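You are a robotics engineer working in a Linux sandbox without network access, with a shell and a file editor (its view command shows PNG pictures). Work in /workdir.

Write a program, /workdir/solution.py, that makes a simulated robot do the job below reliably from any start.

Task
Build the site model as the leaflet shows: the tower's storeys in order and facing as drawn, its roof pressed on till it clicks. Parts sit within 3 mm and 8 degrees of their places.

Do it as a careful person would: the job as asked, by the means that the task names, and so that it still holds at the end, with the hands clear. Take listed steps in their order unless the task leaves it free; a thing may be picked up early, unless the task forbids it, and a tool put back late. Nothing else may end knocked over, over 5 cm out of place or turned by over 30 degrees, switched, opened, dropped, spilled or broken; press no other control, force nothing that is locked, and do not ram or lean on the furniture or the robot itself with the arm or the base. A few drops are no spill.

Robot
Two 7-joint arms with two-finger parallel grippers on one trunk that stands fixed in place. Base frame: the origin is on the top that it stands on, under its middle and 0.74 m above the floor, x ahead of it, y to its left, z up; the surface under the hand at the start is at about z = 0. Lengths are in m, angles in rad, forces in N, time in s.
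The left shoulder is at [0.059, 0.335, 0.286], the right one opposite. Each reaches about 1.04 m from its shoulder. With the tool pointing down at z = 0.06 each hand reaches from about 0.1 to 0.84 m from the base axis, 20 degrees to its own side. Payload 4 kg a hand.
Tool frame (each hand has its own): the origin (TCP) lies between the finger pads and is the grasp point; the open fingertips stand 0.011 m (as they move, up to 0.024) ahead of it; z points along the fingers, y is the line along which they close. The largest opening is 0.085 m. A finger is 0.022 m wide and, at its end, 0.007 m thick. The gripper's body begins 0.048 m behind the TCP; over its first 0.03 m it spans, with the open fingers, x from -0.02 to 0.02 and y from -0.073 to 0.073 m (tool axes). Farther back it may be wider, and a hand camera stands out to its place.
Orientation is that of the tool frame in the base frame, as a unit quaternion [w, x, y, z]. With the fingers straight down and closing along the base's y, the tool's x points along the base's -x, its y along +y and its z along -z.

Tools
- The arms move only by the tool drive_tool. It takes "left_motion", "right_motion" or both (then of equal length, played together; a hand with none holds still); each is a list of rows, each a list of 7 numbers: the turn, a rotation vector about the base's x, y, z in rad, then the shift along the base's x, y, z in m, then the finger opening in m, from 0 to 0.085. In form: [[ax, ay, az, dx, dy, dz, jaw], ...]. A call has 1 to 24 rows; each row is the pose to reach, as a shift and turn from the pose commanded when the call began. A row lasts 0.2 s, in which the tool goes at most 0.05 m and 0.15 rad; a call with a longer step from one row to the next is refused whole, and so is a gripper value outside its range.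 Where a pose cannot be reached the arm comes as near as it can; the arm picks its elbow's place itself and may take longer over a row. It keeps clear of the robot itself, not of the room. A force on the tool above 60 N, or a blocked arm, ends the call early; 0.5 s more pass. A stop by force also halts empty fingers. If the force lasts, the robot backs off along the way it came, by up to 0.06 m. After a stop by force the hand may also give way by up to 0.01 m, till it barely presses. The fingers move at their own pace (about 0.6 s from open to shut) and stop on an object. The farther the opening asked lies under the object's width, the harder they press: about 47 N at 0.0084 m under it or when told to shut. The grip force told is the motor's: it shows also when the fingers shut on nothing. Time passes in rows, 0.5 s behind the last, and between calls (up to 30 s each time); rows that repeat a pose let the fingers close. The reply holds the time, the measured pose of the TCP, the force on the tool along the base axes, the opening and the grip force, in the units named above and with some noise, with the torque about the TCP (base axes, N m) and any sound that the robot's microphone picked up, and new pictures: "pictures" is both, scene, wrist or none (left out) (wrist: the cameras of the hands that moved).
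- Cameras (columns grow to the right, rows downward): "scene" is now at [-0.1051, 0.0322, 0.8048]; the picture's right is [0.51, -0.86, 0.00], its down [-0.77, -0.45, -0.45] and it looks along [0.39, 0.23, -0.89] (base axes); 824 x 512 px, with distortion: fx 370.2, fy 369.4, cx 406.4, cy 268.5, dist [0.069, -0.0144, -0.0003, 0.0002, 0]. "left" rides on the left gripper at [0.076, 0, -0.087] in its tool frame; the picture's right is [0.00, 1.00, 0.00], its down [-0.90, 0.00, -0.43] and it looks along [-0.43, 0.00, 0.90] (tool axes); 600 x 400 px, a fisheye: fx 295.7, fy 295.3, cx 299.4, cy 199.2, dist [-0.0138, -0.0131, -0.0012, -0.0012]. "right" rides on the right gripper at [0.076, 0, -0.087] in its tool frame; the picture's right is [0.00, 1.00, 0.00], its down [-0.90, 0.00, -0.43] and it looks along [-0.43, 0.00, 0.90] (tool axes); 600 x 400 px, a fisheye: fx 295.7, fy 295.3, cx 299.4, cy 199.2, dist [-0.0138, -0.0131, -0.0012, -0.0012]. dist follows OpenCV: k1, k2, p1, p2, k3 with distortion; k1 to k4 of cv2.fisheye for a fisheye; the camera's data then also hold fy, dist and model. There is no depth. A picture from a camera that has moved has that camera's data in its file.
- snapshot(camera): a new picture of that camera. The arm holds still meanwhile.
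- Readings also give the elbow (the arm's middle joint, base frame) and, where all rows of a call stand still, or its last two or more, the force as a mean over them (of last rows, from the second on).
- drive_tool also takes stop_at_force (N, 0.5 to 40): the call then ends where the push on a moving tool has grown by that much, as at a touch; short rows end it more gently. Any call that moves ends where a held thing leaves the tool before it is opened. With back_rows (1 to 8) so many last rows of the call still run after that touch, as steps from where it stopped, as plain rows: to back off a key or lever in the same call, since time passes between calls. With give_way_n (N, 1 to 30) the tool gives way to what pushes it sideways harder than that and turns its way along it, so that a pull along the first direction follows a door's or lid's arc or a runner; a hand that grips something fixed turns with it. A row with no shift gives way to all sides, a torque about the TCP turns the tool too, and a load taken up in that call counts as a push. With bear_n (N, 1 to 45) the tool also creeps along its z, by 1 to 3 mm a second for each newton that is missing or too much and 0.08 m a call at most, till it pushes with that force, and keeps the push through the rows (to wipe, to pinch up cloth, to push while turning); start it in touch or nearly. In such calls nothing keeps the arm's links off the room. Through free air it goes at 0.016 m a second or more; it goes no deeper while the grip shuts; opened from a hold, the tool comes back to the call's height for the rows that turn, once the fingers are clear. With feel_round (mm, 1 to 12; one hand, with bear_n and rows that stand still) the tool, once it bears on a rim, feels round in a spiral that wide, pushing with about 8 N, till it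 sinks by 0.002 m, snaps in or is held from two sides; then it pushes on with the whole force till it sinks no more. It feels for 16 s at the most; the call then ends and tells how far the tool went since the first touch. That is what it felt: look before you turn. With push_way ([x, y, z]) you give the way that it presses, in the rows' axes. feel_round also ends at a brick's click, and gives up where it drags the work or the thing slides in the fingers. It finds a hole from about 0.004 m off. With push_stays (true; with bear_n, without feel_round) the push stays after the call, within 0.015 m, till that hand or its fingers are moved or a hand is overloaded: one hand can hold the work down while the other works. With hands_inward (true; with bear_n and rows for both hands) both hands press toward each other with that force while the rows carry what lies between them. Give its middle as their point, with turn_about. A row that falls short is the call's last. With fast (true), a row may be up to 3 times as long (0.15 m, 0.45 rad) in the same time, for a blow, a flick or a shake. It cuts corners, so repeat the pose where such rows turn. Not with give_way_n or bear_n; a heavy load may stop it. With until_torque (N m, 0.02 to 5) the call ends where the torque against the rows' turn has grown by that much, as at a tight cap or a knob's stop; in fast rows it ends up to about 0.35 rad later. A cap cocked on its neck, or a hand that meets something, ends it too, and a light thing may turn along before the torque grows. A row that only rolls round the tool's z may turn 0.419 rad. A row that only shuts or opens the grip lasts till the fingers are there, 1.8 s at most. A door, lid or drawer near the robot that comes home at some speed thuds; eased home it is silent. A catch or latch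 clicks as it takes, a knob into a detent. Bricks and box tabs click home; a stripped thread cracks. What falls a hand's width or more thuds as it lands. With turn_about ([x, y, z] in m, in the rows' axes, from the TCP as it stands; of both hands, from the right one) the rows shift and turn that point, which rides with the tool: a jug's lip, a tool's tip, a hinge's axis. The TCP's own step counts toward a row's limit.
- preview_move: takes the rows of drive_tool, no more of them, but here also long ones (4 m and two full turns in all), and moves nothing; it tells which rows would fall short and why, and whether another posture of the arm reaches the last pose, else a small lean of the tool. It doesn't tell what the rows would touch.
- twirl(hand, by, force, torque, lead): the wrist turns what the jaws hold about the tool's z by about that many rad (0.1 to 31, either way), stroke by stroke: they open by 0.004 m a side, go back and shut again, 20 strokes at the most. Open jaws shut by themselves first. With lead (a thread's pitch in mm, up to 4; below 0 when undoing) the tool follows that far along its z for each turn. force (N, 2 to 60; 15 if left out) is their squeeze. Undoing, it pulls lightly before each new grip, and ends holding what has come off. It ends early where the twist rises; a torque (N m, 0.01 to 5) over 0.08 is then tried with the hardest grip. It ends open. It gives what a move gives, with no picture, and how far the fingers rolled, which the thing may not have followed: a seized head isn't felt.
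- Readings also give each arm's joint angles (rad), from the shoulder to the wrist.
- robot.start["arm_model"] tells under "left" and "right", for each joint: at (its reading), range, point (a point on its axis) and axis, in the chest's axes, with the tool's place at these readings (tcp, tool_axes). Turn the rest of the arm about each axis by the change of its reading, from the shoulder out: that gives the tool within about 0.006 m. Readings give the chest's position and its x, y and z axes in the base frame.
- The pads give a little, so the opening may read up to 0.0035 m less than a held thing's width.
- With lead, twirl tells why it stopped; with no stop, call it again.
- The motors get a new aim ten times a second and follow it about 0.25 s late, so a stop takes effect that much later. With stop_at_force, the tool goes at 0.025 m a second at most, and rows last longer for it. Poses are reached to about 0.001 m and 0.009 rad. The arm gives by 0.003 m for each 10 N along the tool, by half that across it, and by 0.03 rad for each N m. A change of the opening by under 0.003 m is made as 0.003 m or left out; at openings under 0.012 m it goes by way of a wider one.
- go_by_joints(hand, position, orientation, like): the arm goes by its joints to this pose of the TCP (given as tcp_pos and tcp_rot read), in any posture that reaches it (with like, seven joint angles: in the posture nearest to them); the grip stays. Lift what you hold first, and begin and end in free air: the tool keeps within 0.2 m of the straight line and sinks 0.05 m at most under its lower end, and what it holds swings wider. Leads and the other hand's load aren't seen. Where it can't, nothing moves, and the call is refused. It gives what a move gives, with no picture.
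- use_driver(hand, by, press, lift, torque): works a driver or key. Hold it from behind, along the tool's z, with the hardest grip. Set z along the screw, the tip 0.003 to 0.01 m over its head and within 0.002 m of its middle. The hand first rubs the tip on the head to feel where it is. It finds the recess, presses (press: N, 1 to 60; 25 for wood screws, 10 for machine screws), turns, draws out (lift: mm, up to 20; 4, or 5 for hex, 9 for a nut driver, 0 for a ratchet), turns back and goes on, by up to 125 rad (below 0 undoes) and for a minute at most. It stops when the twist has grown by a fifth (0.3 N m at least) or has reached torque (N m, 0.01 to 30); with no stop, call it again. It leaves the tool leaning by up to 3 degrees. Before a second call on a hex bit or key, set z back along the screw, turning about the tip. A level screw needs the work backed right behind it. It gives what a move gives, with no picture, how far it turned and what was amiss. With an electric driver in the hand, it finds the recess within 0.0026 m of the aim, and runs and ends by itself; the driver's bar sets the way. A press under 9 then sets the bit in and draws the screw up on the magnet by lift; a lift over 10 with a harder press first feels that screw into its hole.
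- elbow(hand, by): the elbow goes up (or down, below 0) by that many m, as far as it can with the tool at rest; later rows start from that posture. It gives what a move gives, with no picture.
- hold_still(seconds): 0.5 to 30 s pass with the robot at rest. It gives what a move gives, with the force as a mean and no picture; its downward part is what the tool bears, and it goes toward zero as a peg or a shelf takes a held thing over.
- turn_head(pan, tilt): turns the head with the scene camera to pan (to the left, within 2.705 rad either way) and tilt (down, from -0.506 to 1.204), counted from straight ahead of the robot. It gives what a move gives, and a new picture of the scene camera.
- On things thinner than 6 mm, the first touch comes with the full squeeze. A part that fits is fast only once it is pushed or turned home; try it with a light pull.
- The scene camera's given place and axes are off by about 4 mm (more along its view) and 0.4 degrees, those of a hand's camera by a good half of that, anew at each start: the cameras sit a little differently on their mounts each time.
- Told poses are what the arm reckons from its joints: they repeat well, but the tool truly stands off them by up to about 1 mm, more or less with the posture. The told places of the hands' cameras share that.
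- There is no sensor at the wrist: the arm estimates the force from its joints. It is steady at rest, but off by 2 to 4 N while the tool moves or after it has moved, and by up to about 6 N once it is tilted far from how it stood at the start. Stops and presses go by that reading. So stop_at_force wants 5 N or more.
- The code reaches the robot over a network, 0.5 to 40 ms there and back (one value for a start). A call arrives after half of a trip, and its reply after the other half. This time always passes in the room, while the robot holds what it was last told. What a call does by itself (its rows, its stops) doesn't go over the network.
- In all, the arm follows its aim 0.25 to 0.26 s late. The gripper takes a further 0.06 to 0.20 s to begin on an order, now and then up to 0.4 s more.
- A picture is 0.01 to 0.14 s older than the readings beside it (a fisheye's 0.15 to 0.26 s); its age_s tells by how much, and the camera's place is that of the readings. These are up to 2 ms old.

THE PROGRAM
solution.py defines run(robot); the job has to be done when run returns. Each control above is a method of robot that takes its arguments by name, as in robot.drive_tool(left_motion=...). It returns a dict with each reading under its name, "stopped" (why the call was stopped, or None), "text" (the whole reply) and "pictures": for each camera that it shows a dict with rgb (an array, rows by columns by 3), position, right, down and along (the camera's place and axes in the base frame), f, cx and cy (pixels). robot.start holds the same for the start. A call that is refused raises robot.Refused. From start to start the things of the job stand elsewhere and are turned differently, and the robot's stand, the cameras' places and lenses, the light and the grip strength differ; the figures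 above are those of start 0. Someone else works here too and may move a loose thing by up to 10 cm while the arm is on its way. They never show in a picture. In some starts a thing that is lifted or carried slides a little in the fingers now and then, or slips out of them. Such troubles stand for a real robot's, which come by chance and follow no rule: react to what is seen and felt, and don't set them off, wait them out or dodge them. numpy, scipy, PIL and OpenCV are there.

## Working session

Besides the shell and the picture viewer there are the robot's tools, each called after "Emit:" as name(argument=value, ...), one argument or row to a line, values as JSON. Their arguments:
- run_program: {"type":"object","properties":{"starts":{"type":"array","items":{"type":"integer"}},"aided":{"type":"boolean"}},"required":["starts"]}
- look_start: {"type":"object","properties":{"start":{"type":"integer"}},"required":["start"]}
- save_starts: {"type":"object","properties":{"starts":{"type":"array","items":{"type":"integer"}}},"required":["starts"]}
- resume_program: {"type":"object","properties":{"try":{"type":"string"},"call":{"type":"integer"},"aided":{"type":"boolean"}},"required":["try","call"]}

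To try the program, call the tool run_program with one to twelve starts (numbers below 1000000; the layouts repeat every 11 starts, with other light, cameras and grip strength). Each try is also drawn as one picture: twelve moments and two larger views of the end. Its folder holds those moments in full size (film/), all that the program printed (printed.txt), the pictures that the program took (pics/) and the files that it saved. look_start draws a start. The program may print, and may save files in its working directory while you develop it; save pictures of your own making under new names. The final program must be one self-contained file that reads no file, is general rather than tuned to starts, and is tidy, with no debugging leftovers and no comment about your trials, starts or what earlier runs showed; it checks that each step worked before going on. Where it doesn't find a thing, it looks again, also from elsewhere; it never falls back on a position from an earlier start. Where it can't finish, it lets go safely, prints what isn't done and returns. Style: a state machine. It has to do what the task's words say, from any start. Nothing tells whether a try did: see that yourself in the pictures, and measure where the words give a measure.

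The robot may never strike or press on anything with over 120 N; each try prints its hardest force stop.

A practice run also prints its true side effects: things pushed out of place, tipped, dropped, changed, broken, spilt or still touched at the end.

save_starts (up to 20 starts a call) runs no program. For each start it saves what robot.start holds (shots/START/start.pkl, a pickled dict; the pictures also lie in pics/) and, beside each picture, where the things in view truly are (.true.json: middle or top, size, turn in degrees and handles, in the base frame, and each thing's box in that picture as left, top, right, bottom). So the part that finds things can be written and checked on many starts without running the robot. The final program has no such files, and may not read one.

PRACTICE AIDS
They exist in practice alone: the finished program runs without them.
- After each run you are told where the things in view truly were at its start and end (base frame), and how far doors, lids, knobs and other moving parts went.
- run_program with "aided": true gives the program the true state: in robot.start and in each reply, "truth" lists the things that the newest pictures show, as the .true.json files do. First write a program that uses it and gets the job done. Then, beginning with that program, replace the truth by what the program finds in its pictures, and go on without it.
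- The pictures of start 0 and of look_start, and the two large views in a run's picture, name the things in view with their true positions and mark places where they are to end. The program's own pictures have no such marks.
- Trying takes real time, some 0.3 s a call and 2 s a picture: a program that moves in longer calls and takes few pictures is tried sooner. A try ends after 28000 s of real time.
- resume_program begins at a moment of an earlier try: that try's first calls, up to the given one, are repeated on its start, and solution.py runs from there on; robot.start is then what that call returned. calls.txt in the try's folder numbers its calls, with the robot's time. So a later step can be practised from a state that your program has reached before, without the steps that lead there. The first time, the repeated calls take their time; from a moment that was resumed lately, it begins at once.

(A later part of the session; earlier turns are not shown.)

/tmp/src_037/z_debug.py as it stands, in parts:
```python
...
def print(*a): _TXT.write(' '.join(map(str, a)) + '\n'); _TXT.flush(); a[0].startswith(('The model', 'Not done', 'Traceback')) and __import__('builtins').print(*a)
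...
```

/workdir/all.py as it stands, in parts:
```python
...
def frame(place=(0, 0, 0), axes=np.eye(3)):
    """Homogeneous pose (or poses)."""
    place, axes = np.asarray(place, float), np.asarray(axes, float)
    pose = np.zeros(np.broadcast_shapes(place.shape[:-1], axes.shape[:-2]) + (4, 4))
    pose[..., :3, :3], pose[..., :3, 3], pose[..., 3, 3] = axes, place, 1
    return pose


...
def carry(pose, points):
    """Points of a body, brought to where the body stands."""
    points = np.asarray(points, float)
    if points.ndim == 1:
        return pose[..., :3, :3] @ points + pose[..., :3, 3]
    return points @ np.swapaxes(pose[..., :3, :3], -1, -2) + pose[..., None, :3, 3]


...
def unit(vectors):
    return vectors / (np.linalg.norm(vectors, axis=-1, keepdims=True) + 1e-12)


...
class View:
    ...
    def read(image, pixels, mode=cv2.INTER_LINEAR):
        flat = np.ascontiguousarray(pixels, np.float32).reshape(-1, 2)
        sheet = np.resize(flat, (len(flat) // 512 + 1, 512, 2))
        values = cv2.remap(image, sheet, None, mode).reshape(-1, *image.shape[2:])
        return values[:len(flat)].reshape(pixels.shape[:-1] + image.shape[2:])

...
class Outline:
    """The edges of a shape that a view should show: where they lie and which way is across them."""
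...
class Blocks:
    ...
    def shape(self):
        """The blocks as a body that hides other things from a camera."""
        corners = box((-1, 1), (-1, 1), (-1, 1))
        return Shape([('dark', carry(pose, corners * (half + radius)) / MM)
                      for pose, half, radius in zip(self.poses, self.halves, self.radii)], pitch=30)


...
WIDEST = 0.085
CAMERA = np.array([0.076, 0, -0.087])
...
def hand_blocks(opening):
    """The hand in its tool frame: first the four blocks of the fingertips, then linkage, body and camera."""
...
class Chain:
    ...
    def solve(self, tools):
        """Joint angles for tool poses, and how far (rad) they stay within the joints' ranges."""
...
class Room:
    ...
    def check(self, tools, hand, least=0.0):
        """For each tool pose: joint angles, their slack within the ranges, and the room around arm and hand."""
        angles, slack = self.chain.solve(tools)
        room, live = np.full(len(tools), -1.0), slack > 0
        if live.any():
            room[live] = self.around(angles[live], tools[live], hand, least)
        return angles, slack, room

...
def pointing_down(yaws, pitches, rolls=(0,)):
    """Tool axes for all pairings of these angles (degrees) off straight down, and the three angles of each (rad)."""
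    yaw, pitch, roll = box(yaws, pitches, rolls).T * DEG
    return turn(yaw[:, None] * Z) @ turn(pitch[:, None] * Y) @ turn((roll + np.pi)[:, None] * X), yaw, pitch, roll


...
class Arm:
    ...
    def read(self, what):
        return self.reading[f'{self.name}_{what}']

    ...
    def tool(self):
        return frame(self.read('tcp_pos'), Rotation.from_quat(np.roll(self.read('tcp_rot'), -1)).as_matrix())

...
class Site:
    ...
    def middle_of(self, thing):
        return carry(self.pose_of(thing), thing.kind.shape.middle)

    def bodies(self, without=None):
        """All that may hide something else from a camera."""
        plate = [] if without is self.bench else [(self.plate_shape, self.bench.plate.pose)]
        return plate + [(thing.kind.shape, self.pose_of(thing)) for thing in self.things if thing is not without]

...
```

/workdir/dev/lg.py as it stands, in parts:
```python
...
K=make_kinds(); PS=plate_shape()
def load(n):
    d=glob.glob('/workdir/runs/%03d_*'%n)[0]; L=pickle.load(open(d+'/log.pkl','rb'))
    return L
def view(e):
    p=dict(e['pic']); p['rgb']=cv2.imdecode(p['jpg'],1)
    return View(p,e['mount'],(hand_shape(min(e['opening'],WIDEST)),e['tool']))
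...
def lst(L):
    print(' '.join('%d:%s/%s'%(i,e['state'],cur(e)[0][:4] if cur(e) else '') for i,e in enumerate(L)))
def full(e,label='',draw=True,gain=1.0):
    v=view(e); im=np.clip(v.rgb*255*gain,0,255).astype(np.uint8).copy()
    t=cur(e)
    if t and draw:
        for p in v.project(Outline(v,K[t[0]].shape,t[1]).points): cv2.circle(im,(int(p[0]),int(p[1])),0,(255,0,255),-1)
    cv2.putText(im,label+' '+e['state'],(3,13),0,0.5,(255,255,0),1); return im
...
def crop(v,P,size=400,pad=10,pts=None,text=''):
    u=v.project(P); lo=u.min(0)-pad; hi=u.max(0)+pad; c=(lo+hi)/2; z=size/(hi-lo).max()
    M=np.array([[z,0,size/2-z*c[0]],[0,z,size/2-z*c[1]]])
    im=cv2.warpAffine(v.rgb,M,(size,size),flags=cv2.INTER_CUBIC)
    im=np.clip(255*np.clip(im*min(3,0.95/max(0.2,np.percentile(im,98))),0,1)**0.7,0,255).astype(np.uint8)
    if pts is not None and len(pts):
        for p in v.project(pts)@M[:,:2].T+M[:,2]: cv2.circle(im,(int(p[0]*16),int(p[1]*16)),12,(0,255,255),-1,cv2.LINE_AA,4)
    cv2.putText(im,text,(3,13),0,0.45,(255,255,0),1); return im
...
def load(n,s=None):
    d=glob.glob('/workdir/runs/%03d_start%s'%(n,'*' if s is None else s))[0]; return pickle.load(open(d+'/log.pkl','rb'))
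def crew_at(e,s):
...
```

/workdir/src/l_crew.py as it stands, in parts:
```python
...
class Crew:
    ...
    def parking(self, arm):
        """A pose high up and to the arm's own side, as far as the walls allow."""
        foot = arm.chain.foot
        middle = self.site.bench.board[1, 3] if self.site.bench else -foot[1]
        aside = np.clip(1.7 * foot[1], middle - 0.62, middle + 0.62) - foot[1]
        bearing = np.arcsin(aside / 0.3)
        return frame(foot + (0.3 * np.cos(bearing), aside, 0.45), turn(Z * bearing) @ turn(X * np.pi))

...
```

```bash
cd /workdir && grep -n "pink" runs/038_start200/debug.txt | cut -c1-220 | head -50; cat src/k_site.py
```

```text
9:    pink [ 385. -394.   18.] yaw 30 tilt 87 m0.62 c0.68
37:[171.5] examine (cpu 1.3) pink [ 386. -392.   16.] up 1.00 m0.92
38:[180.8] choose (cpu 0.6) >>> pink right cost 13.6 w18 tilt 7 STAGE [ 0.28 -0.06  0.01] at [ 386. -392.   16.] up 1.00
45:[197.9] choose (cpu 1.0) >>> pink left cost 9.3 w70 tilt 0 direct at [ 393. -284.   17.] up 1.00
58:    #30 in place pink: True off [ 0.5  -0.45  0.98  0.02 -0.4   0.13] m0.84 s105
163:    #82 in place pink: False off [-0.13 -0.57  0.23 -0.23 -0.3  -0.88] m0.44 s29
164:    #82 in place pink: False off [-0.13 -0.56  0.23 -0.23 -0.3  -0.87] m0.44 s29
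165:    #82 in place pink: False off [-0.13 -0.56  0.23 -0.22 -0.3  -0.85] m0.44 s29
166:the pink part is not at its place
169:[604.2] examine (cpu 0.0) pink [ 187. -354.   41.] up 0.16 m0.65
175:[618.0] examine (cpu 0.0) pink [ 187. -354.   41.] up 0.16 m0.65
181:[626.9] examine (cpu 0.0) pink [ 187. -354.   41.] up 0.16 m0.65
186:[634.6] examine (cpu 0.0) pink [ 187. -354.   41.] up 0.16 m0.65
191:[641.3] examine (cpu 0.0) pink [ 187. -354.   41.] up 0.16 m0.65
196:[648.5] examine (cpu 0.0) pink [ 187. -354.   41.] up 0.16 m0.65
201:[655.7] examine (cpu 0.0) pink [ 187. -354.   41.] up 0.16 m0.65
206:[662.4] examine (cpu 0.0) pink [ 187. -354.   41.] up 0.16 m0.65
211:[669.3] examine (cpu 0.0) pink [ 187. -354.   41.] up 0.16 m0.65
216:[676.2] examine (cpu 0.0) pink [ 187. -354.   41.] up 0.16 m0.65


# ------------------------------------------------------------------ what is known

class Thing:
    """One part; place is set once it is built in.

    While an arm holds it, its estimate is told in the tool frame, as is gripped, the pose in which it was taken.
    """

    def __init__(self, kind, estimate):
        self.kind, self.estimate = kind, estimate
        self.holder = self.gripped = self.place = None
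        self.regrips, self.examined, self.views = 0, False, []


class Site:
    """The bench and the parts on it, as far as the pictures have shown them."""

    def __init__(self, chains):
        self.kinds, self.steps, self.plate_shape = make_kinds(), leaflet_steps(), plate_shape()
        self.posts = [(chain.pedestal()[:1].shape(), np.eye(4)) for chain in chains]
        self.bench, self.things = None, []

    def pose_of(self, thing):
        if thing.place:
            return self.bench.plate.pose @ thing.place.pose
        return thing.holder.tool @ thing.estimate.pose if thing.holder else thing.estimate.pose

    def middle_of(self, thing):
        return carry(self.pose_of(thing), thing.kind.shape.middle)

    def bodies(self, without=None):
        """All that may hide something else from a camera."""
        plate = [] if without is self.bench else [(self.plate_shape, self.bench.plate.pose)]
        return plate + [(thing.kind.shape, self.pose_of(thing)) for thing in self.things if thing is not without]

    def open_places(self):
        """The places that are still empty, step by step."""
        filled = [thing.place for thing in self.things]
        return list(filter(None, ([place for place in step if place not in filled] for step in self.steps)))

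    def loose(self, name=None):
        return [thing for thing in self.things
                if not thing.place and not thing.holder and (name is None or thing.kind is self.kinds[name])]

    def seat_under(self, thing, pose):
        """The empty place in which, or right over which, the thing is at this pose; or None."""
        for place in (place for step in self.open_places() for place in step if self.kinds[place.kind] is thing.kind):
            off = (pose - self.bench.plate.pose @ place.pose)[:3, 3]
            if np.linalg.norm(off[:2]) < 7 * MM and off[2] < place.entry:
                return place
        return None

    def lacking(self, name):
        """Of how many parts of a kind the whereabouts are not known."""
        wanted = sum(place.kind == name for step in self.steps for place in step)
        return wanted - sum(thing.kind is self.kinds[name] for thing in self.things)

    def sight_plate(self, view, doubt=spread((2, 2, 0.8), (0.2, 0.2, 1))):
        """The plate as this view shows it, or None. It is loose, so it is sought anew if it has moved."""
        others, known = self.bodies(self.bench), self.bench.plate
        estimate = fit([view], self.plate_shape, Estimate(known.pose, doubt), others)
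        if estimate.match < 0.55:
            found = find_plate([view], self.plate_shape, others)
            if found:
                again = fit([view], self.plate_shape, Estimate(levelled(found.pose, known.pose[2, 3]), doubt), others)
                estimate = max(estimate, again, key=lambda each: each.support)
        if estimate.match < 0.45 or estimate.support < 25:
            return None
        self.bench.plate = Estimate(levelled(estimate.pose, known.pose[2, 3]), known.cov)
        return estimate

    def nearest(self, views, point, count=3):
        """The few views that show a point best."""
        around = point + box((-0.015, 0.015), (-0.015, 0.015), (0,))
        worth = [(view.read(view.free(), view.project(around)) * ~view.blocked(around, self.posts)).mean() ** 2
                 / np.linalg.norm(view.eye - point) for view in views]
        return [views[k] for k in np.argsort(worth)[::-1][:count] if worth[k] >= 0.4 * max(worth)]

    def hunt(self, views):
        """Look in the views for all parts whose whereabouts are not known; the white ones last."""
        for name in sorted(self.kinds, key=lambda name: self.kinds[name].colour == 'white'):
            if self.lacking(name):
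                fits = sorted(self._candidates(name, views), key=lambda estimate: -estimate.match - estimate.colour)
                self.things += [Thing(self.kinds[name], estimate) for estimate in fits[:self.lacking(name)]]
                for view in views:
                    view.maps.clear()

    def _candidates(self, name, views):
        """Fits of a kind at the patches of its colour; a white part gives itself away by terrace or windows."""
        kind, bench = self.kinds[name], self.bench
        x, y, z = bench.board[:3, 3]
        white, fits = kind.colour == 'white', []
        taken = [self.middle_of(thing) for thing in self.things if white or thing.kind is kind]
        for colour, size, aside in [('lime', 0.02, 0.019), ('dark', 0.03, 0)] if white else [(kind.colour, 0.03, 0)]:
            tried = 0
            for spot in spots(views, colour, (x - 0.48, x + 0.3), (y - 0.56, y + 0.56), z + 0.015, size):
                if tried >= 8 or sum(estimate.match > 0.66 for estimate in fits) >= self.lacking(name):
                    break
                if (not bench.open_ground(spot) or (colour == 'lime' and bench.off_plate(spot) < 5 * MM)
                        or any(np.linalg.norm((spot - middle)[:2]) < (0.032 if white else 0.022) for middle in taken)):
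                    continue
                tried += 1
                estimate = find_part(self.nearest(views, spot), kind, spot, bench, self.bodies(), aside=aside)
                if estimate:
                    middle = carry(estimate.pose, kind.shape.middle)
                    if all(np.linalg.norm(middle - other) > 0.02 for other in taken):
                        fits.append(estimate)
                        taken.append(middle)
        return fits

    def sight(self, thing, views, guesses=()):
        """Bring a loose thing's pose up to date from views, or forget the thing. Tells whether it was there.

        One picture tells a tilt poorly: if the thing seems toppled or tipped anew, the last views have a say, too.
        """
        kind, known = thing.kind, thing.estimate
        clues = kind, self.middle_of(thing), self.bench, self.bodies(thing), [known.loosened(spread(1, 2)), *guesses]
        estimate = find_part(views, *clues)
        if estimate is None:
            self.things.remove(thing)
            return False
        if thing.views and not (estimate.upright and estimate.pose[:3, 2] @ known.pose[:3, 2] > np.cos(12 * DEG)):
            joint = find_part(views + thing.views, *clues)
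            if joint and joint.match > estimate.match - 0.12:
                estimate = joint
        thing.views = (views + thing.views)[:2]
        seat = self.seat_under(thing, estimate.pose)
        if seat and not kind.steady and estimate.upright:
            estimate = self.socketed(thing, views, self.bench.plate.pose @ seat.pose)
        twins = estimate.pose @ kind.twins
        estimate.pose = twins[np.argmin(np.linalg.norm((twins - known.pose)[:, :3, :3], axis=(1, 2)))]
        thing.estimate = estimate
        return True

    def confirm(self, thing, view):
        """Sharpen a loose thing's pose on a view from close by. Tells whether it lies as it was thought to."""
        estimate = fit([view], thing.kind.shape, thing.estimate.loosened(spread(0.7, 1)), self.bodies(thing))
        if estimate.match > 0.36:
            thing.estimate = estimate
        return thing.estimate is estimate

    def visible(self, view, thing):
        """What share of a thing a view takes in, if the thing is where it is thought to be."""
        points = carry(self.pose_of(thing), thing.kind.shape.skin_at[::8])
        hidden = view.blocked(points, self.bodies(thing) + self.posts)
        return (view.read(view.free(), view.project(points)) * ~hidden).mean()

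    def review(self, view, without=None):
        """Check the loose things that a view shows well, and look for those that are gone."""
        for thing in self.loose():
            near = np.linalg.norm(view.eye - self.middle_of(thing)) < 0.3
            if thing is not without and near and self.visible(view, thing) > 0.8:
                still = fit([view], thing.kind.shape, Estimate(thing.estimate.pose, spread(2, 2)), self.bodies(thing))
                if still.match < 0.45:
                    self.sight(thing, [view])
        self.hunt([view])

    def sight_held(self, thing, view):
        """The held thing as a view shows it. It counts as having slid in the fingers only if that fits much better."""
        tool, shape, others = thing.holder.tool, thing.kind.shape, self.bodies(thing)
        estimate = fit([view], shape, thing.estimate.moved(tool).loosened(spread((0, 0, 0.8), 0)), others)
        if estimate.match < 0.8:
            pad = Z * (fingertip(thing.holder.opening) - 10 * MM)
            cov = Estimate(np.eye(4), spread((2.5, 1, 2.5), (1, 4, 1))).moved(tool).cov
            for angles in ((0,), (-10, 10, -22, 22)):
                swings = [tool @ frame(pad, turn(Y * angle * DEG)) @ frame(-pad) @ thing.gripped for angle in angles]
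                slid = max((fit([view], shape, Estimate(shifted(pose, -Z * drop * MM), cov), others)
                            for pose in swings for drop in (0, 4, 9)), key=lambda each: each.match * each.support)
                if slid.match > estimate.match + 0.12 and slid.support > estimate.support:
                    estimate = slid
                    thing.estimate = slid.loosened(spread(0.3, 0.3)).moved(inverse(tool))
        return estimate

    def socketed(self, thing, views, seat):
        """A tree as it stands in a socket, where all that it can do is lean."""
        leans = frame(axes=turn(np.array([0 * X, X, -X, Y, -Y]) * 10 * DEG))
        return max((fit(views, thing.kind.shape, Estimate(pose, spread((0.4, 0.4, 0.7), (4, 4, 1))), self.bodies(thing))
                    for pose in seat @ leans), key=lambda each: each.support)

    def in_place(self, thing, view):
        """Whether a view shows a built-in thing sitting at its place."""
        seat = (self.sight_plate(view) or self.bench.plate).pose @ thing.place.pose
        if thing.kind.steady:
            estimate = fit([view], thing.kind.shape, Estimate(seat, spread(1.2, 1.5)), self.bodies(thing))
        else:
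            estimate = self.socketed(thing, [view], seat)
        off = difference(estimate.pose, seat)
        off[2] -= np.clip(off[2], 0, thing.place.proud)
        return (estimate.match > 0.5 and estimate.support > 8
                and np.linalg.norm(off[:3]) < 2.5 * MM and np.linalg.norm(off[3:]) < 4.5 * DEG)

    def unbuild(self, thing, view):
        """A thing is not at its place after all: it is caught on the way there, or lies somewhere else."""
        pose, entry = self.pose_of(thing), thing.place.entry
        thing.estimate, thing.place = Estimate(pose, spread(2, 4)), None
        self.sight(thing, [view], [Estimate(shifted(pose, Z * height), spread(2, 3))
                                   for height in np.arange(4 * MM, entry + 4 * MM, 4 * MM)])
        self.hunt([view])
```

```bash
cd /workdir && cat dev/lg.py; cat src/z_debug.py; ls runs/038_start200 runs/038_start200/pics | head -30
```

```text
exec(open('/workdir/dev/dv.py').read())
K=make_kinds(); PS=plate_shape()
def load(n):
    d=glob.glob('/workdir/runs/%03d_*'%n)[0]; L=pickle.load(open(d+'/log.pkl','rb'))
    return L
def view(e):
    p=dict(e['pic']); p['rgb']=cv2.imdecode(p['jpg'],1)
    return View(p,e['mount'],(hand_shape(min(e['opening'],WIDEST)),e['tool']))
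def cur(e):
    t=[t for t in e['things'] if t[4]]
    return t[0] if t else None
def lst(L):
    print(' '.join('%d:%s/%s'%(i,e['state'],cur(e)[0][:4] if cur(e) else '') for i,e in enumerate(L)))
def full(e,label='',draw=True,gain=1.0):
    v=view(e); im=np.clip(v.rgb*255*gain,0,255).astype(np.uint8).copy()
    t=cur(e)
    if t and draw:
        for p in v.project(Outline(v,K[t[0]].shape,t[1]).points): cv2.circle(im,(int(p[0]),int(p[1])),0,(255,0,255),-1)
    cv2.putText(im,label+' '+e['state'],(3,13),0,0.5,(255,255,0),1); return im
def zoom(e,size=400,pad=30,draw=True,label=''):
    v=view(e); t=cur(e); P=Outline(v,K[t[0]].shape,t[1]).points
    if len(P)<3: P=carry(t[1],K[t[0]].shape.corners)
    if draw: return overlay(v,P,size,pad=pad,text=label+' '+e['state'])
    u=v.project(P); lo=u.min(0)-pad; hi=u.max(0)+pad; c=(lo+hi)/2; z=size/(hi-lo).max()
    im=cv2.warpAffine(v.rgb,np.array([[z,0,size/2-z*c[0]],[0,z,size/2-z*c[1]]]),(size,size),flags=cv2.INTER_CUBIC)
    im=np.clip(im*255*min(2.2,0.95/max(0.2,np.percentile(im,98))),0,255).astype(np.uint8); cv2.putText(im,label+' '+e['state'],(3,13),0,0.45,(255,255,0),1); return im
def crop(v,P,size=400,pad=10,pts=None,text=''):
    u=v.project(P); lo=u.min(0)-pad; hi=u.max(0)+pad; c=(lo+hi)/2; z=size/(hi-lo).max()
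    M=np.array([[z,0,size/2-z*c[0]],[0,z,size/2-z*c[1]]])
    im=cv2.warpAffine(v.rgb,M,(size,size),flags=cv2.INTER_CUBIC)
    im=np.clip(255*np.clip(im*min(3,0.95/max(0.2,np.percentile(im,98))),0,1)**0.7,0,255).astype(np.uint8)
    if pts is not None and len(pts):
        for p in v.project(pts)@M[:,:2].T+M[:,2]: cv2.circle(im,(int(p[0]*16),int(p[1]*16)),12,(0,255,255),-1,cv2.LINE_AA,4)
    cv2.putText(im,text,(3,13),0,0.45,(255,255,0),1); return im
def plate_in(v,e):
    return fit([v],PS,Estimate(e['plate'],spread((2,2,.8),(.2,.2,1))))
def load(n,s=None):
    d=glob.glob('/workdir/runs/%03d_start%s'%(n,'*' if s is None else s))[0]; return pickle.load(open(d+'/log.pkl','rb'))
def crew_at(e,s):
    st=pickle.load(open(f'/workdir/shots/{s%11}/start.pkl','rb'))
    class R: start=st
    C=Crew(R); S=C.site; S.kinds=K
    S.bench=Bench(Estimate(e['plate'],spread(.5,.1))); S.bench.board=e['board']; S.bench.feet=e['feet']
    places=[p for st_ in S.steps for p in st_]
    for n,p,pl,h,c,cov in e['things']:
        t=Thing(K[n],Estimate(p,cov)); t.name=n; t.cur=c
        if pl: t.place=min((q for q in places if q.kind==n),key=lambda q:np.linalg.norm((e['plate']@q.pose-p)[:3,3]))
        S.things.append(t)
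    def put(a,T):
        a.reading=dict(a.reading); a.reading[a.name+'_tcp_pos']=T[:3,3]; a.reading[a.name+'_tcp_rot']=np.roll(Rotation.from_matrix(T[:3,:3]).as_quat(),1); a.reading[a.name+'_joint angles']=a.chain.solve(T[None])[0][0]
    for a in C.arms:
        a.calibrated=True
        if a.name==e['arm']: put(a,e['tool']); C.arm=a
        else: put(a,C.parking(a))
    return C


# ---- development only
import pickle as _pk, time as _tm, traceback as _tb
np.set_printoptions(precision=2, suppress=True, linewidth=200)
_LOG = []
_TXT = open('debug.txt', 'w')
def print(*a): _TXT.write(' '.join(map(str, a)) + '\n'); _TXT.flush(); a[0].startswith(('The model', 'Not done', 'Traceback')) and __import__('builtins').print(*a)
_B = [None]
def _dd(a, b): return difference(a, b) * np.r_[1e3, 1e3, 1e3, 57.3, 57.3, 57.3]
def _name(b, t): return next(n for n, k in b.site.kinds.items() if k is t.kind)
def _wrap_state(name):
    f = getattr(Builder, name)
    def g(self):
        _B[0] = self; self._state = name
        t = max(a.reading['time'] for a in self.crew.arms); c = _tm.process_time()
        try: r = f(self)
        except Exception as x:
            if not isinstance(x, Trouble): print(_tb.format_exc())
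            raise
        m = self.move; o = ''
        if name == 'choose' and m and r == self.reach:
            o = '>>> %s %s cost %.1f w%d tilt %d %s at %s up %.2f' % (m.kind.colour, m.arm.name, m.cost, m.width * 1e3, np.arccos(-m.grip[2, 2]) / DEG * -np.sign(m.grip[2, 0]), 'direct' if m.place else 'STAGE %s' % m.goal[:3, 3], (self.site.middle_of(m.thing) * 1e3).round(), m.thing.estimate.pose[2, 2])
        if name == 'survey':
            o = 'mount %s' % _dd(self.arm.mount, np.eye(4))
            for th in self.site.things:
                e = th.estimate; o += '\n    %s %s yaw %d tilt %d m%.2f c%.2f' % (th.kind.colour, (carry(e.pose, th.kind.shape.middle) * 1e3).round(), np.arctan2(e.pose[1, 0], e.pose[0, 0]) / DEG, np.arccos(min(1, e.pose[2, 2])) / DEG, e.match, e.colour)
        if name == 'reach' and m: o = 'm%.2f c%.2f' % (m.thing.estimate.match, getattr(m.thing.estimate, 'colour', 9))
        if name == 'grip': o = 'opening %.1f force %.0f' % (self.arm.opening * 1e3, self.arm.read('grip_force'))
        if self.arm and name in ('reach', 'carry_over'): o += ' q %s' % (self.arm.angles.round(1))
        if name == 'examine': o = ' '.join('%s %s up %.2f m%.2f' % (th.kind.colour, (self.site.middle_of(th) * 1e3).round(), th.estimate.pose[2, 2], th.estimate.match) for th in self.site.loose(self.site.open_places()[0][0].kind))
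        if name in ('recover', 'search'): o = 'lacking %s' % [n for n in self.site.kinds if self.site.lacking(n)]
        if o or name not in ('align', 'insert', 'release', 'verify'): print('[%5.1f] %s (cpu %.1f) %s' % (t, name, _tm.process_time() - c, o))
        return r
    g.__name__ = name
    setattr(Builder, name, g)
for _n in 'find_bench survey choose examine nudge search reach grip carry_over set_down align insert release recover retreat report verify press press_home inspect put_aside give_up'.split():
    if hasattr(Builder, _n): _wrap_state(_n)
def _look2(self):
    r = self.robot.snapshot(camera=self.name); b = _B[0]; p = dict(r['pictures'][self.name]); s = b.site
    p['jpg'] = cv2.imencode('.png', p['rgb'])[1]; rgb = p.pop('rgb')
    m = b.move
    _LOG.append(dict(state=b._state, pic=p, truth=r.get('truth'), tool=self.tool, opening=self.opening, mount=self.mount, arm=self.name, time=self.reading['time'],
                     plate=s.bench.plate.pose if s.bench else None, board=s.bench.board if s.bench else None, feet=s.bench.feet if s.bench else None,
                     things=[(_name(b, t), s.pose_of(t), t.place is not None, t.holder is not None, m is not None and t is m.thing, t.estimate.cov) for t in s.things],
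                     goal=m.goal if m and m.place else None))
    return self.view(r['pictures'][self.name])
Arm.look = _look2
_play = Arm.play
def _play2(self, poses, **o):
    try: return _play(self, poses, **o)
    finally:
        t = self.reading['text']; extra = [l for l in t.split('\n') if not l.startswith(('left_', 'right_', 'time', 'chest', 'head', 'done', 'truth')) and 'joints allow' not in l and 'changed by as much as was asked' not in l]
        if extra: print('      ~', ' / '.join(extra)[:330])
Arm.play = _play2
_sh = Site.sight_held
def _sh2(self, thing, view):
    before = thing.estimate; e = _sh(self, thing, view)
    self._last = 'inhand %s m%.2f%s' % (_dd(inverse(thing.holder.tool) @ e.pose, before.pose), e.match, '' if before is thing.estimate else ' SLID')
    if before is not thing.estimate: print('    SLID', self._last)
    return e
Site.sight_held = _sh2
_ip = Site.in_place
def _ip2(self, thing, view):
    r = _ip(self, thing, view); goal = (self.sight_plate(view) or self.bench.plate).pose @ thing.place.pose
    e = fit([view], thing.kind.shape, Estimate(goal, spread(1.2, 1.5)), self.bodies(thing)) if thing.kind.steady else self.socketed(thing, [view], goal)
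    print('    #%d in place %s: %s off %s m%.2f s%d' % (len(_LOG) - 1, thing.kind.colour, r, _dd(e.pose, goal), e.match, e.support)); return r
Site.in_place = _ip2
_cf = Site.confirm
def _cf2(self, thing, view):
    k = thing.estimate; shape = thing.kind.shape; e = rated([view], shape, fit([view], shape, k.loosened(spread(0.7, 1)), self.bodies(thing)))
    r = _cf(self, thing, view); print('    #%d confirm %s %s m%.2f c%.2f' % (len(_LOG) - 1, r, _dd(e.pose, k.pose), e.match, e.colour)); return r
Site.confirm = _cf2
_fe = Arm.feel
def _fe2(self, goal, force, step=0.005):
    r = _fe(self, goal, force, step); b = _B[0]
    if b._state == 'nudge': print('    nudge %s to %s: %s F %s' % (self.name, (goal[:3, 3] * 1e3).round(), r, self.read('contact_force')))
    if b._state in ('insert', 'press', 'set_down'): print('    feel %d: %s %s F %s' % (force, r, _dd(self.tool, b.seat), self.read('contact_force')))
    return r
Arm.feel = _fe2
_re = Arm.raise_elbow
def _re2(self):
    q, T, t = self.angles, self.tool, self.reading['time']; _re(self)
    if t != self.reading['time']: print('    elbow %s -> %s tool %s F %s' % (q[:3].round(1), self.angles[:3].round(1), _dd(self.tool, T).round(1), self.read('contact_force')), self.reading['stopped'] or '')
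Arm.raise_elbow = _re2
_rt = Arm.retrace
def _rt2(self, legs): print('retrace', self.name, self.angles); _rt(self, legs); print('retraced', self.angles)
Arm.retrace = _rt2
_uw = Arm.unwind
def _uw2(self): print('unwind', self.name, self.angles); _uw(self); print('unwound', self.angles)
Arm.unwind = _uw2
_SLIPS = 0.2
_BLIND = False
_rnd = np.random.default_rng(); _dropped = {}
_follow = Arm.follow
def _follow2(self, legs, step=0.04):
    b = _B[0]
    if self.held and b._state == 'carry_over' and step == 0.03 and _rnd.random() < _SLIPS and _dropped.get(len(b.site.open_places()), 0) < 1:
        _dropped[len(b.site.open_places())] = 1
        rows = self.rows(legs, step); rows = rows[:max(3, int(len(rows) * _rnd.uniform(0.05, 1)))]
        while len(rows) > 22: self.play(rows[:18]); rows = rows[18:]
        rows = self.rows([rows[:1]], step)[:-1] + rows; w = self.jaw
        r = [[*map(float, np.roll(difference(p, self.base), 3)), float(w if k < len(rows[:24]) - 3 else min(.085, w + 0.016))] for k, p in enumerate(rows[:24])]
        self.reading = self.robot.drive_tool(**{f'{self.name}_motion': r}); self.base = self.tool; self.samples = 1
        print('FORCED SLIP of %s at %s' % (self.held.kind.colour, (b.site.middle_of(self.held) * 1e3).round()))
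        self.play([self.base] * 3); raise Slipped('forced')
    return _follow(self, legs, step)
Arm.follow = _follow2
_run = run
def run(robot):
    try:
        if robot.start['time'] > 5:
            global _SLIPS
            _SLIPS = 0; print('resumed', str(list(robot.start)))
            robot.start['pictures'] = {c: robot.snapshot(camera=c)['pictures'][c] for c in ('scene', 'left', 'right')}
        if _BLIND:
            for p in robot.start['pictures'].values(): p['rgb'] = np.full_like(p['rgb'], 128)
        _run(robot)
    except Exception: print(_tb.format_exc())
    finally: _pk.dump(_LOG, open('log.pkl', 'wb'))
runs/038_start200:
calls.txt
debug.txt
film
film.png
log.pkl
pics
printed.txt
solution.py

runs/038_start200/pics:
047_right.json
047_right.png
048_scene.json
048_scene.png
049_left.json
049_left.png
050_right.json
050_right.png
053_right.json
053_right.png
057_right.json
057_right.png
062_right.json
062_right.png
065_right.json
065_right.png
067_right.json
067_right.png
069_right.json
```

```bash
cd /workdir && sed -n 155,185p runs/038_start200/debug.txt | cut -c1-200; cat > /tmp/a.py <<'E'
exec(open('/workdir/dev/lg.py').read())
L=load(38,200); print(len(L)); lst(L[78:])
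ims=[]
for i in (81,82,len(L)-1):
    e=L[i]; v=view(e); C=crew_at(e,200); S=C.site
    t=[t for t in S.things if t.name=='bridge'][0]
    place=[p for st in S.steps for p in st if p.kind=='bridge'][0]
    seat=e['plate']@place.pose
    P=Outline(v,K['bridge'].shape,seat,S.bodies(t)).points
    ims.append(cv2.resize(full(e,str(i),draw=False),(600,400)))
    ims.append(crop(v,carry(seat,K['bridge'].shape.corners),400,25,P,str(i)))
im=np.vstack([np.hstack(ims[k:k+2]) for k in (0,2,4)])
cv2.imwrite('/workdir/v/a.png',im[...,::-1])
E
python3 /tmp/a.py; grep -n "def look_at" -A42 src/l_crew.py
```

```text
[585.2] press (cpu 0.5) 
[600.2] choose (cpu 0.0) 
    #82 in place yellow: True off [-0.23 -0.47 -0.42 -0.71 -0.    0.16] m0.88 s38
    #82 in place purple: True off [-0.04  0.93  0.03 -0.5   0.01  0.5 ] m0.68 s33
    #82 in place green: True off [ 0.18  0.02 -0.25 -0.27  0.17  0.03] m1.00 s16
    #82 in place green: True off [ 0.01 -0.14 -0.03 -2.35  1.75  0.12] m0.80 s12
    #82 in place green: True off [-0.04 -0.01 -0.   -0.12 -1.79 -0.01] m0.85 s13
    #82 in place red: True off [ 0.08 -0.31 -0.05 -0.12  0.05 -0.25] m0.93 s25
    #82 in place pink: False off [-0.13 -0.57  0.23 -0.23 -0.3  -0.88] m0.44 s29
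    #82 in place pink: False off [-0.13 -0.56  0.23 -0.23 -0.3  -0.87] m0.44 s29
    #82 in place pink: False off [-0.13 -0.56  0.23 -0.22 -0.3  -0.85] m0.44 s29
the pink part is not at its place
[600.2] inspect (cpu 6.1) 
[604.2] choose (cpu 0.4) 
[604.2] examine (cpu 0.0) pink [ 187. -354.   41.] up 0.16 m0.65
[604.2] choose (cpu 0.8) 
nudge: there is no way to take the bridge
    elbow [1.6 0.5 0.4] -> [1.6 0.5 0.4] tool [0.  0.  0.1 0.  0.  0. ] F [0.3, -0.4, 0.7] 
[604.2] recover (cpu 0.8) lacking []
[618.0] choose (cpu 0.4) 
[618.0] examine (cpu 0.0) pink [ 187. -354.   41.] up 0.16 m0.65
[618.0] choose (cpu 0.8) 
nudge: there is no way to take the bridge
    elbow [1.9 0.5 0.6] -> [1.8 0.5 0.5] tool [ 0.2 -0.1 -0.3  0.   0.   0. ] F [1.5, -0.4, 1.0] 
[618.0] recover (cpu 0.5) lacking []
[626.9] choose (cpu 0.4) 
[626.9] examine (cpu 0.0) pink [ 187. -354.   41.] up 0.16 m0.65
[626.9] choose (cpu 0.9) 
nudge: there is no way to take the bridge
[626.9] recover (cpu 1.2) lacking []
[634.6] choose (cpu 0.4) 
93
0:align/roof 1:verify/roof 2:press/roof 3:press/roof 4:inspect/roof 5:recover/ 6:recover/ 7:recover/ 8:recover/ 9:recover/ 10:recover/ 11:recover/ 12:recover/ 13:recover/ 14:recover/
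109:    def look_at(self, point, distance, bearing=None, slant=0.0):
110-        """A view of a point from above, or at about that slant, in a list; it is empty if the hand cannot get there.
111-
112-        bearing, counted from the arm's own direction, is the side of the hand on which the camera should be.
113-        """
114-        arm, room = self.arm, self.room(self.arm)
115-        axes, yaw, _, roll = pointing_down(np.arange(-180, 180, 15), np.arange(-45, 31, 15), (-20, 0, 20))
116-        sight = axes @ unit(np.array([-0.3, 0, 0.95]))
117-        tools = frame(point - distance * sight - axes @ CAMERA, axes)
118-        angles, slack, room_left = room.check(tools, hand_blocks(WIDEST), 0.014)
119-        hidden = Blocks.rod(point - 0.045 * sight, point - distance * sight, 0).gaps(room.small) < 5 * MM
120-        cost = (3 * (np.arccos(-sight[:, 2]) - slant) ** 2 + ramp(slack, 0.3, 0) + np.abs(roll) + 1.5 * hidden
121-                + 0.25 * np.abs(angles - arm.chain.solve(arm.tool[None])[0]).max(1) + room.wariness(tools))
122-        if bearing is not None:
123-            cost += 2 * (1 - np.cos(yaw - bearing - np.arctan2(*(point - arm.chain.foot)[1::-1])))
124-        cost[(room_left < 0.014) | (tools[:, 2, 3] < self.HEADROOM + 0.025)] = np.inf
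125-        for k in np.argsort(cost)[:4]:
126-            if np.isfinite(cost[k]) and self.travel(arm, tools[k], WIDEST):
127-                return [arm.look()]
128-        return []
129-
130-    def calibrate_camera(self):
131-        """Look at the plate from three sides to learn how the working arm's camera sits on its mount."""
132-        arm, site = self.arm, self.site
133-        views, fits = [], []
134-        side = np.sign(np.cross(site.bench.plate.pose[:3, 3] - arm.chain.foot, arm.tool[:3, 0])[2]) or 1
135-        for bearing, distance in ((1.7, 0.3), (0, 0.27), (-1.7, 0.3), (-0.8, 0.34), (0.8, 0.34)):
136-            for view in self.look_at(site.bench.plate.pose[:3, 3], distance, side * bearing) if len(views) < 3 else []:
137-                if site.sight_plate(view, spread(5, 2)):
138-                    views.append(view)
139-                    fits.append(site.sight_plate(view, spread(5, 2)))
140-        if len(views) < 2 or not all(fits):
141-            raise Trouble('the plate is not in sight')
142-        arm.mount, pose = calibrate(views, fits)
143-        arm.calibrated = True
144-        site.bench.plate = Estimate(levelled(pose, pose[2, 3]), spread(0.5, 0.1))
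145-        for view in views:
146-            view.remount(arm.mount)
147-        return views
148-
149-    def picks(self, arm, thing, gap):
150-        """For each grip what it costs this arm to take the thing by it, and from which twin of its pose."""
151-        here = arm.chain.solve(arm.tool[None])[0]
```

View /workdir/v/a.png

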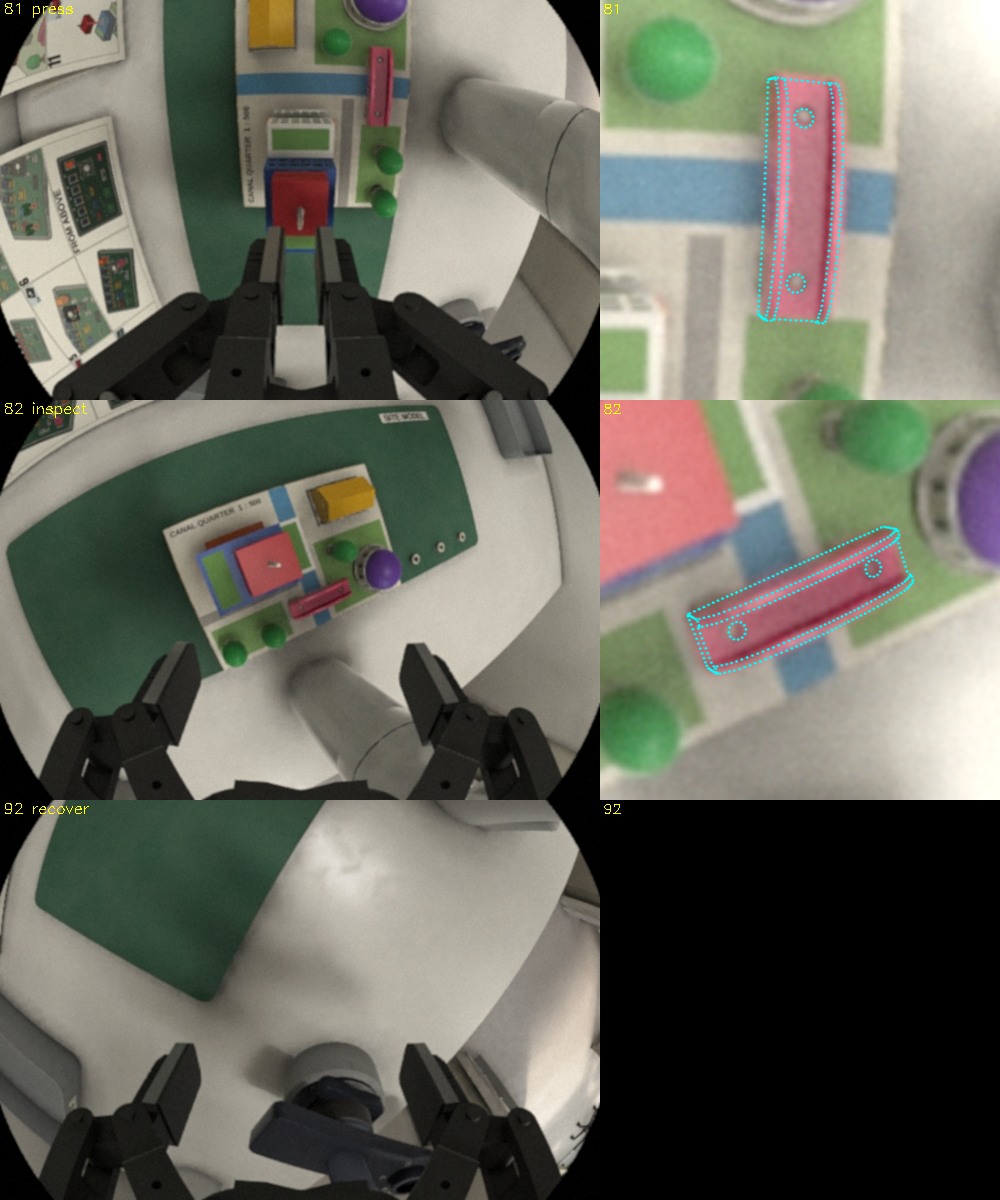

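```bash
cd /workdir && grep -h "in place .*False" runs/03[2-8]_*/debug.txt | cut -c1-120 | head -40; echo; for c in pink yellow purple green red; do echo $c $(grep -h "in place $c: True" runs/03[3-8]_*/debug.txt | sed 's/.* m\([0-9.]*\) s.*/\1/' | sort -n | head -12); done; sed -n 1,108p src/l_crew.py
```

```text
    #80 in place pink: False off [ 0.15 -0.69  0.12  0.21 -0.03 -0.33] m0.50 s32
    #106 in place green: False off [-0.14 -0.11 -0.01  5.62 -7.05 -0.  ] m0.93 s13
    #107 in place green: False off [-0.13  0.09  0.24  6.42 -7.4   0.55] m0.90 s18
    #108 in place green: False off [-0.11 -0.1   0.09  6.34 -6.77  0.  ] m0.96 s19
    #123 in place green: False off [-0.03 -0.01 -0.02 10.07 -0.72  0.07] m0.88 s13
    #124 in place green: False off [-0.04 -0.15 -0.21  9.03 -0.74 -0.  ] m0.64 s12
    #125 in place green: False off [ 0.02  0.03 -0.04 10.06 -0.72  0.07] m0.77 s15
    #53 in place green: False off [ 0.17  0.02  0.32  8.1  -0.66  0.  ] m0.54 s26
    #82 in place pink: False off [-0.13 -0.57  0.23 -0.23 -0.3  -0.88] m0.44 s29
    #82 in place pink: False off [-0.13 -0.56  0.23 -0.23 -0.3  -0.87] m0.44 s29
    #82 in place pink: False off [-0.13 -0.56  0.23 -0.22 -0.3  -0.85] m0.44 s29

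pink 0.57 0.58 0.61 0.61 0.62 0.62 0.63 0.64 0.65 0.65 0.66 0.67
yellow 0.62 0.62 0.67 0.68 0.72 0.74 0.75 0.77 0.77 0.80 0.80 0.81
purple 0.55 0.57 0.57 0.59 0.61 0.62 0.63 0.64 0.64 0.64 0.64 0.65
green 0.61 0.65 0.66 0.66 0.66 0.67 0.67 0.70 0.70 0.70 0.71 0.72
red 0.71 0.71 0.74 0.74 0.76 0.76 0.77 0.77 0.78 0.80 0.81 0.81


# ------------------------------------------------------------------ both arms

class Move:
    """One carry of a thing: by which arm and grip, from which twin of its pose, with what gap beside it, and where to.

    The goal is told in the plate's frame if there is a place, else in the base frame.
    """

    def __init__(self, thing, arm, index, twin, gap, place, goal, cost):
        self.thing, self.kind, self.arm, self.gap, self.cost = thing, thing.kind, arm, gap, cost
        self.grip, self.width = thing.kind.grips[0][index], thing.kind.grips[1][index]
        self.twin, self.place, self.goal = twin, place, goal

    @property
    def pick(self):
        return self.thing.estimate.pose @ self.twin @ self.grip

    @property
    def entry(self):
        return self.place.entry if self.place else 0.0


def cheapest(moves):
    return min(moves, key=lambda move: move.cost)


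class Crew:
    """The two arms, of which one works while the other is parked: their ways, their views and their grips."""

    HEADROOM = 0.068  # the height over which a hand travels
    SWITCH = 1.2  # what it costs to change arms
    WOUND = 1.2  # the angle of the third joint from which an arm is too far from the planned postures

    def __init__(self, robot):
        self.arms = [Arm(robot, name) for name in ('left', 'right')]
        self.site = Site([arm.chain for arm in self.arms])
        self.arm = None

    def other(self, arm):
        return self.arms[arm is self.arms[0]]

    def room(self, arm, *without, closer=0.0):
        """The room for an arm, if it may come that much closer than usual to the large things.

        While it is not the working arm, the one that is counts as parked.
        """
        site, other = self.site, self.other(arm)
        tool, angles = other.tool, other.angles[None]
        if other is self.arm:
            tool = self.parking(other)
            angles = other.chain.solve(tool[None])[0]
        small = site.bench.small_blocks() if site.bench else Blocks.of((-2000, 2000), (-2000, 2000), (-100, 0))
        for thing in site.things:
            if thing not in without and not thing.holder:
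                small += thing.kind.blocks.at(site.pose_of(thing))
        large = (head_blocks() + other.chain.pedestal() + other.chain.links(angles).at(np.eye(4), 0.015)
                 + Blocks.of((-100, 100), (-80, 80), (-310, 25), 50, tool))
        if site.bench:
            large += site.bench.large_blocks()
        return Room(arm.chain, small, large.at(np.eye(4), -closer), arm.shunned)

    def route(self, arm, goal, jaw):
        """A clear way for the hand, with what it holds, while its fingers go to a new opening; or None."""
        hand = hand_blocks(min(arm.opening, WIDEST))
        if arm.held:
            hand += arm.held.kind.blocks.at(arm.held.estimate.pose)
        elif abs(jaw - arm.opening) > 5 * MM:
            hand += hand_blocks(jaw)[:12]
        return self.room(arm).route(arm.angles, arm.tool, goal, hand, self.HEADROOM if self.site.bench else 0.2)

    def travel(self, arm, goal, jaw=None):
        """Take the hand to a pose in free air. Tells whether there was a way; if held up on it, go back."""
        arm.raise_elbow()
        if abs(arm.angles[2]) > self.WOUND:
            arm.unwind()
        legs = self.route(arm, goal, jaw or arm.jaw)
        if legs:
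            arm.jaw = jaw or arm.jaw
            try:
                arm.follow(legs, 0.03 if arm.held else 0.045)
            except HeldUp:
                arm.shunned.append(goal)
                arm.retrace(legs)
                raise
        return bool(legs)

    def parking(self, arm):
        """A pose high up and to the arm's own side, as far as the walls allow."""
        foot = arm.chain.foot
        middle = self.site.bench.board[1, 3] if self.site.bench else -foot[1]
        aside = np.clip(1.7 * foot[1], middle - 0.62, middle + 0.62) - foot[1]
        bearing = np.arcsin(aside / 0.3)
        return frame(foot + (0.3 * np.cos(bearing), aside, 0.45), turn(Z * bearing) @ turn(X * np.pi))

    def park(self, arm):
        goal = self.parking(arm)
        if np.linalg.norm(difference(goal, arm.tool)[:3]) > 0.02 and not self.travel(arm, goal):
            raise Trouble(f'the {arm.name} arm has no clear way to park')

    def use(self, arm):
        """Make this arm the working one, with its camera calibrated. Gives the views that this took."""
        if arm is not self.arm:
            self.park(self.other(arm))
            self.arm = arm
        return [] if arm.calibrated else self.calibrate_camera()
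```

```bash
cd /workdir && cat > /tmp/b.py <<'E'
exec(open('/workdir/dev/lg.py').read())
L=load(38,200)
e=L[82]; C=crew_at(e,200); S=C.site
print(e['arm'], e['tool'][:3,3], [a.tool[:3,3] for a in C.arms])
for t in S.things:
  if 'storey' in t.name: continue
  point=S.middle_of(t); o=[]
  for arm in C.arms:
    for b in C.arms:
        if b is not arm:
            T=C.parking(b); b.reading=dict(b.reading); b.reading[b.name+'_tcp_pos']=T[:3,3]; b.reading[b.name+'_tcp_rot']=np.roll(Rotation.from_matrix(T[:3,:3]).as_quat(),1); b.reading[b.name+'_joint angles']=b.chain.solve(T[None])[0][0]
    room=C.room(arm)
    for distance in (0.2,0.24,0.28,0.32):
        axes, yaw, _, roll = pointing_down(np.arange(-180, 180, 15), np.arange(-45, 31, 15), (-20, 0, 20))
        sight = axes @ unit(np.array([-0.3, 0, 0.95]))
        tools = frame(point - distance * sight - axes @ CAMERA, axes)
        angles, slack, room_left = room.check(tools, hand_blocks(WIDEST), 0.014)
        o.append((arm.name[0],distance,int(((room_left>=0.014)&(tools[:,2,3]>=C.HEADROOM+0.025)).sum())))
  print(t.name,o)
E
python3 /tmp/b.py
```

```text
left [ 0.22 -0.27  0.23] [array([ 0.22, -0.27,  0.23]), array([ 0.25, -0.56,  0.45])]
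hall [('l', 0.2, 2), ('l', 0.24, 4), ('l', 0.28, 5), ('l', 0.32, 6), ('r', 0.2, 205), ('r', 0.24, 234), ('r', 0.28, 262), ('r', 0.32, 278)]
dome [('l', 0.2, 1), ('l', 0.24, 0), ('l', 0.28, 0), ('l', 0.32, 0), ('r', 0.2, 168), ('r', 0.24, 210), ('r', 0.28, 216), ('r', 0.32, 231)]
tree [('l', 0.2, 16), ('l', 0.24, 19), ('l', 0.28, 19), ('l', 0.32, 26), ('r', 0.2, 76), ('r', 0.24, 111), ('r', 0.28, 172), ('r', 0.32, 188)]
tree [('l', 0.2, 1), ('l', 0.24, 5), ('l', 0.28, 5), ('l', 0.32, 12), ('r', 0.2, 34), ('r', 0.24, 86), ('r', 0.28, 163), ('r', 0.32, 187)]
tree [('l', 0.2, 4), ('l', 0.24, 1), ('l', 0.28, 1), ('l', 0.32, 3), ('r', 0.2, 138), ('r', 0.24, 190), ('r', 0.28, 237), ('r', 0.32, 245)]
roof [('l', 0.2, 29), ('l', 0.24, 23), ('l', 0.28, 25), ('l', 0.32, 24), ('r', 0.2, 261), ('r', 0.24, 271), ('r', 0.28, 281), ('r', 0.32, 286)]
bridge [('l', 0.2, 0), ('l', 0.24, 0), ('l', 0.28, 1), ('l', 0.32, 4), ('r', 0.2, 65), ('r', 0.24, 106), ('r', 0.28, 173), ('r', 0.32, 196)]
```

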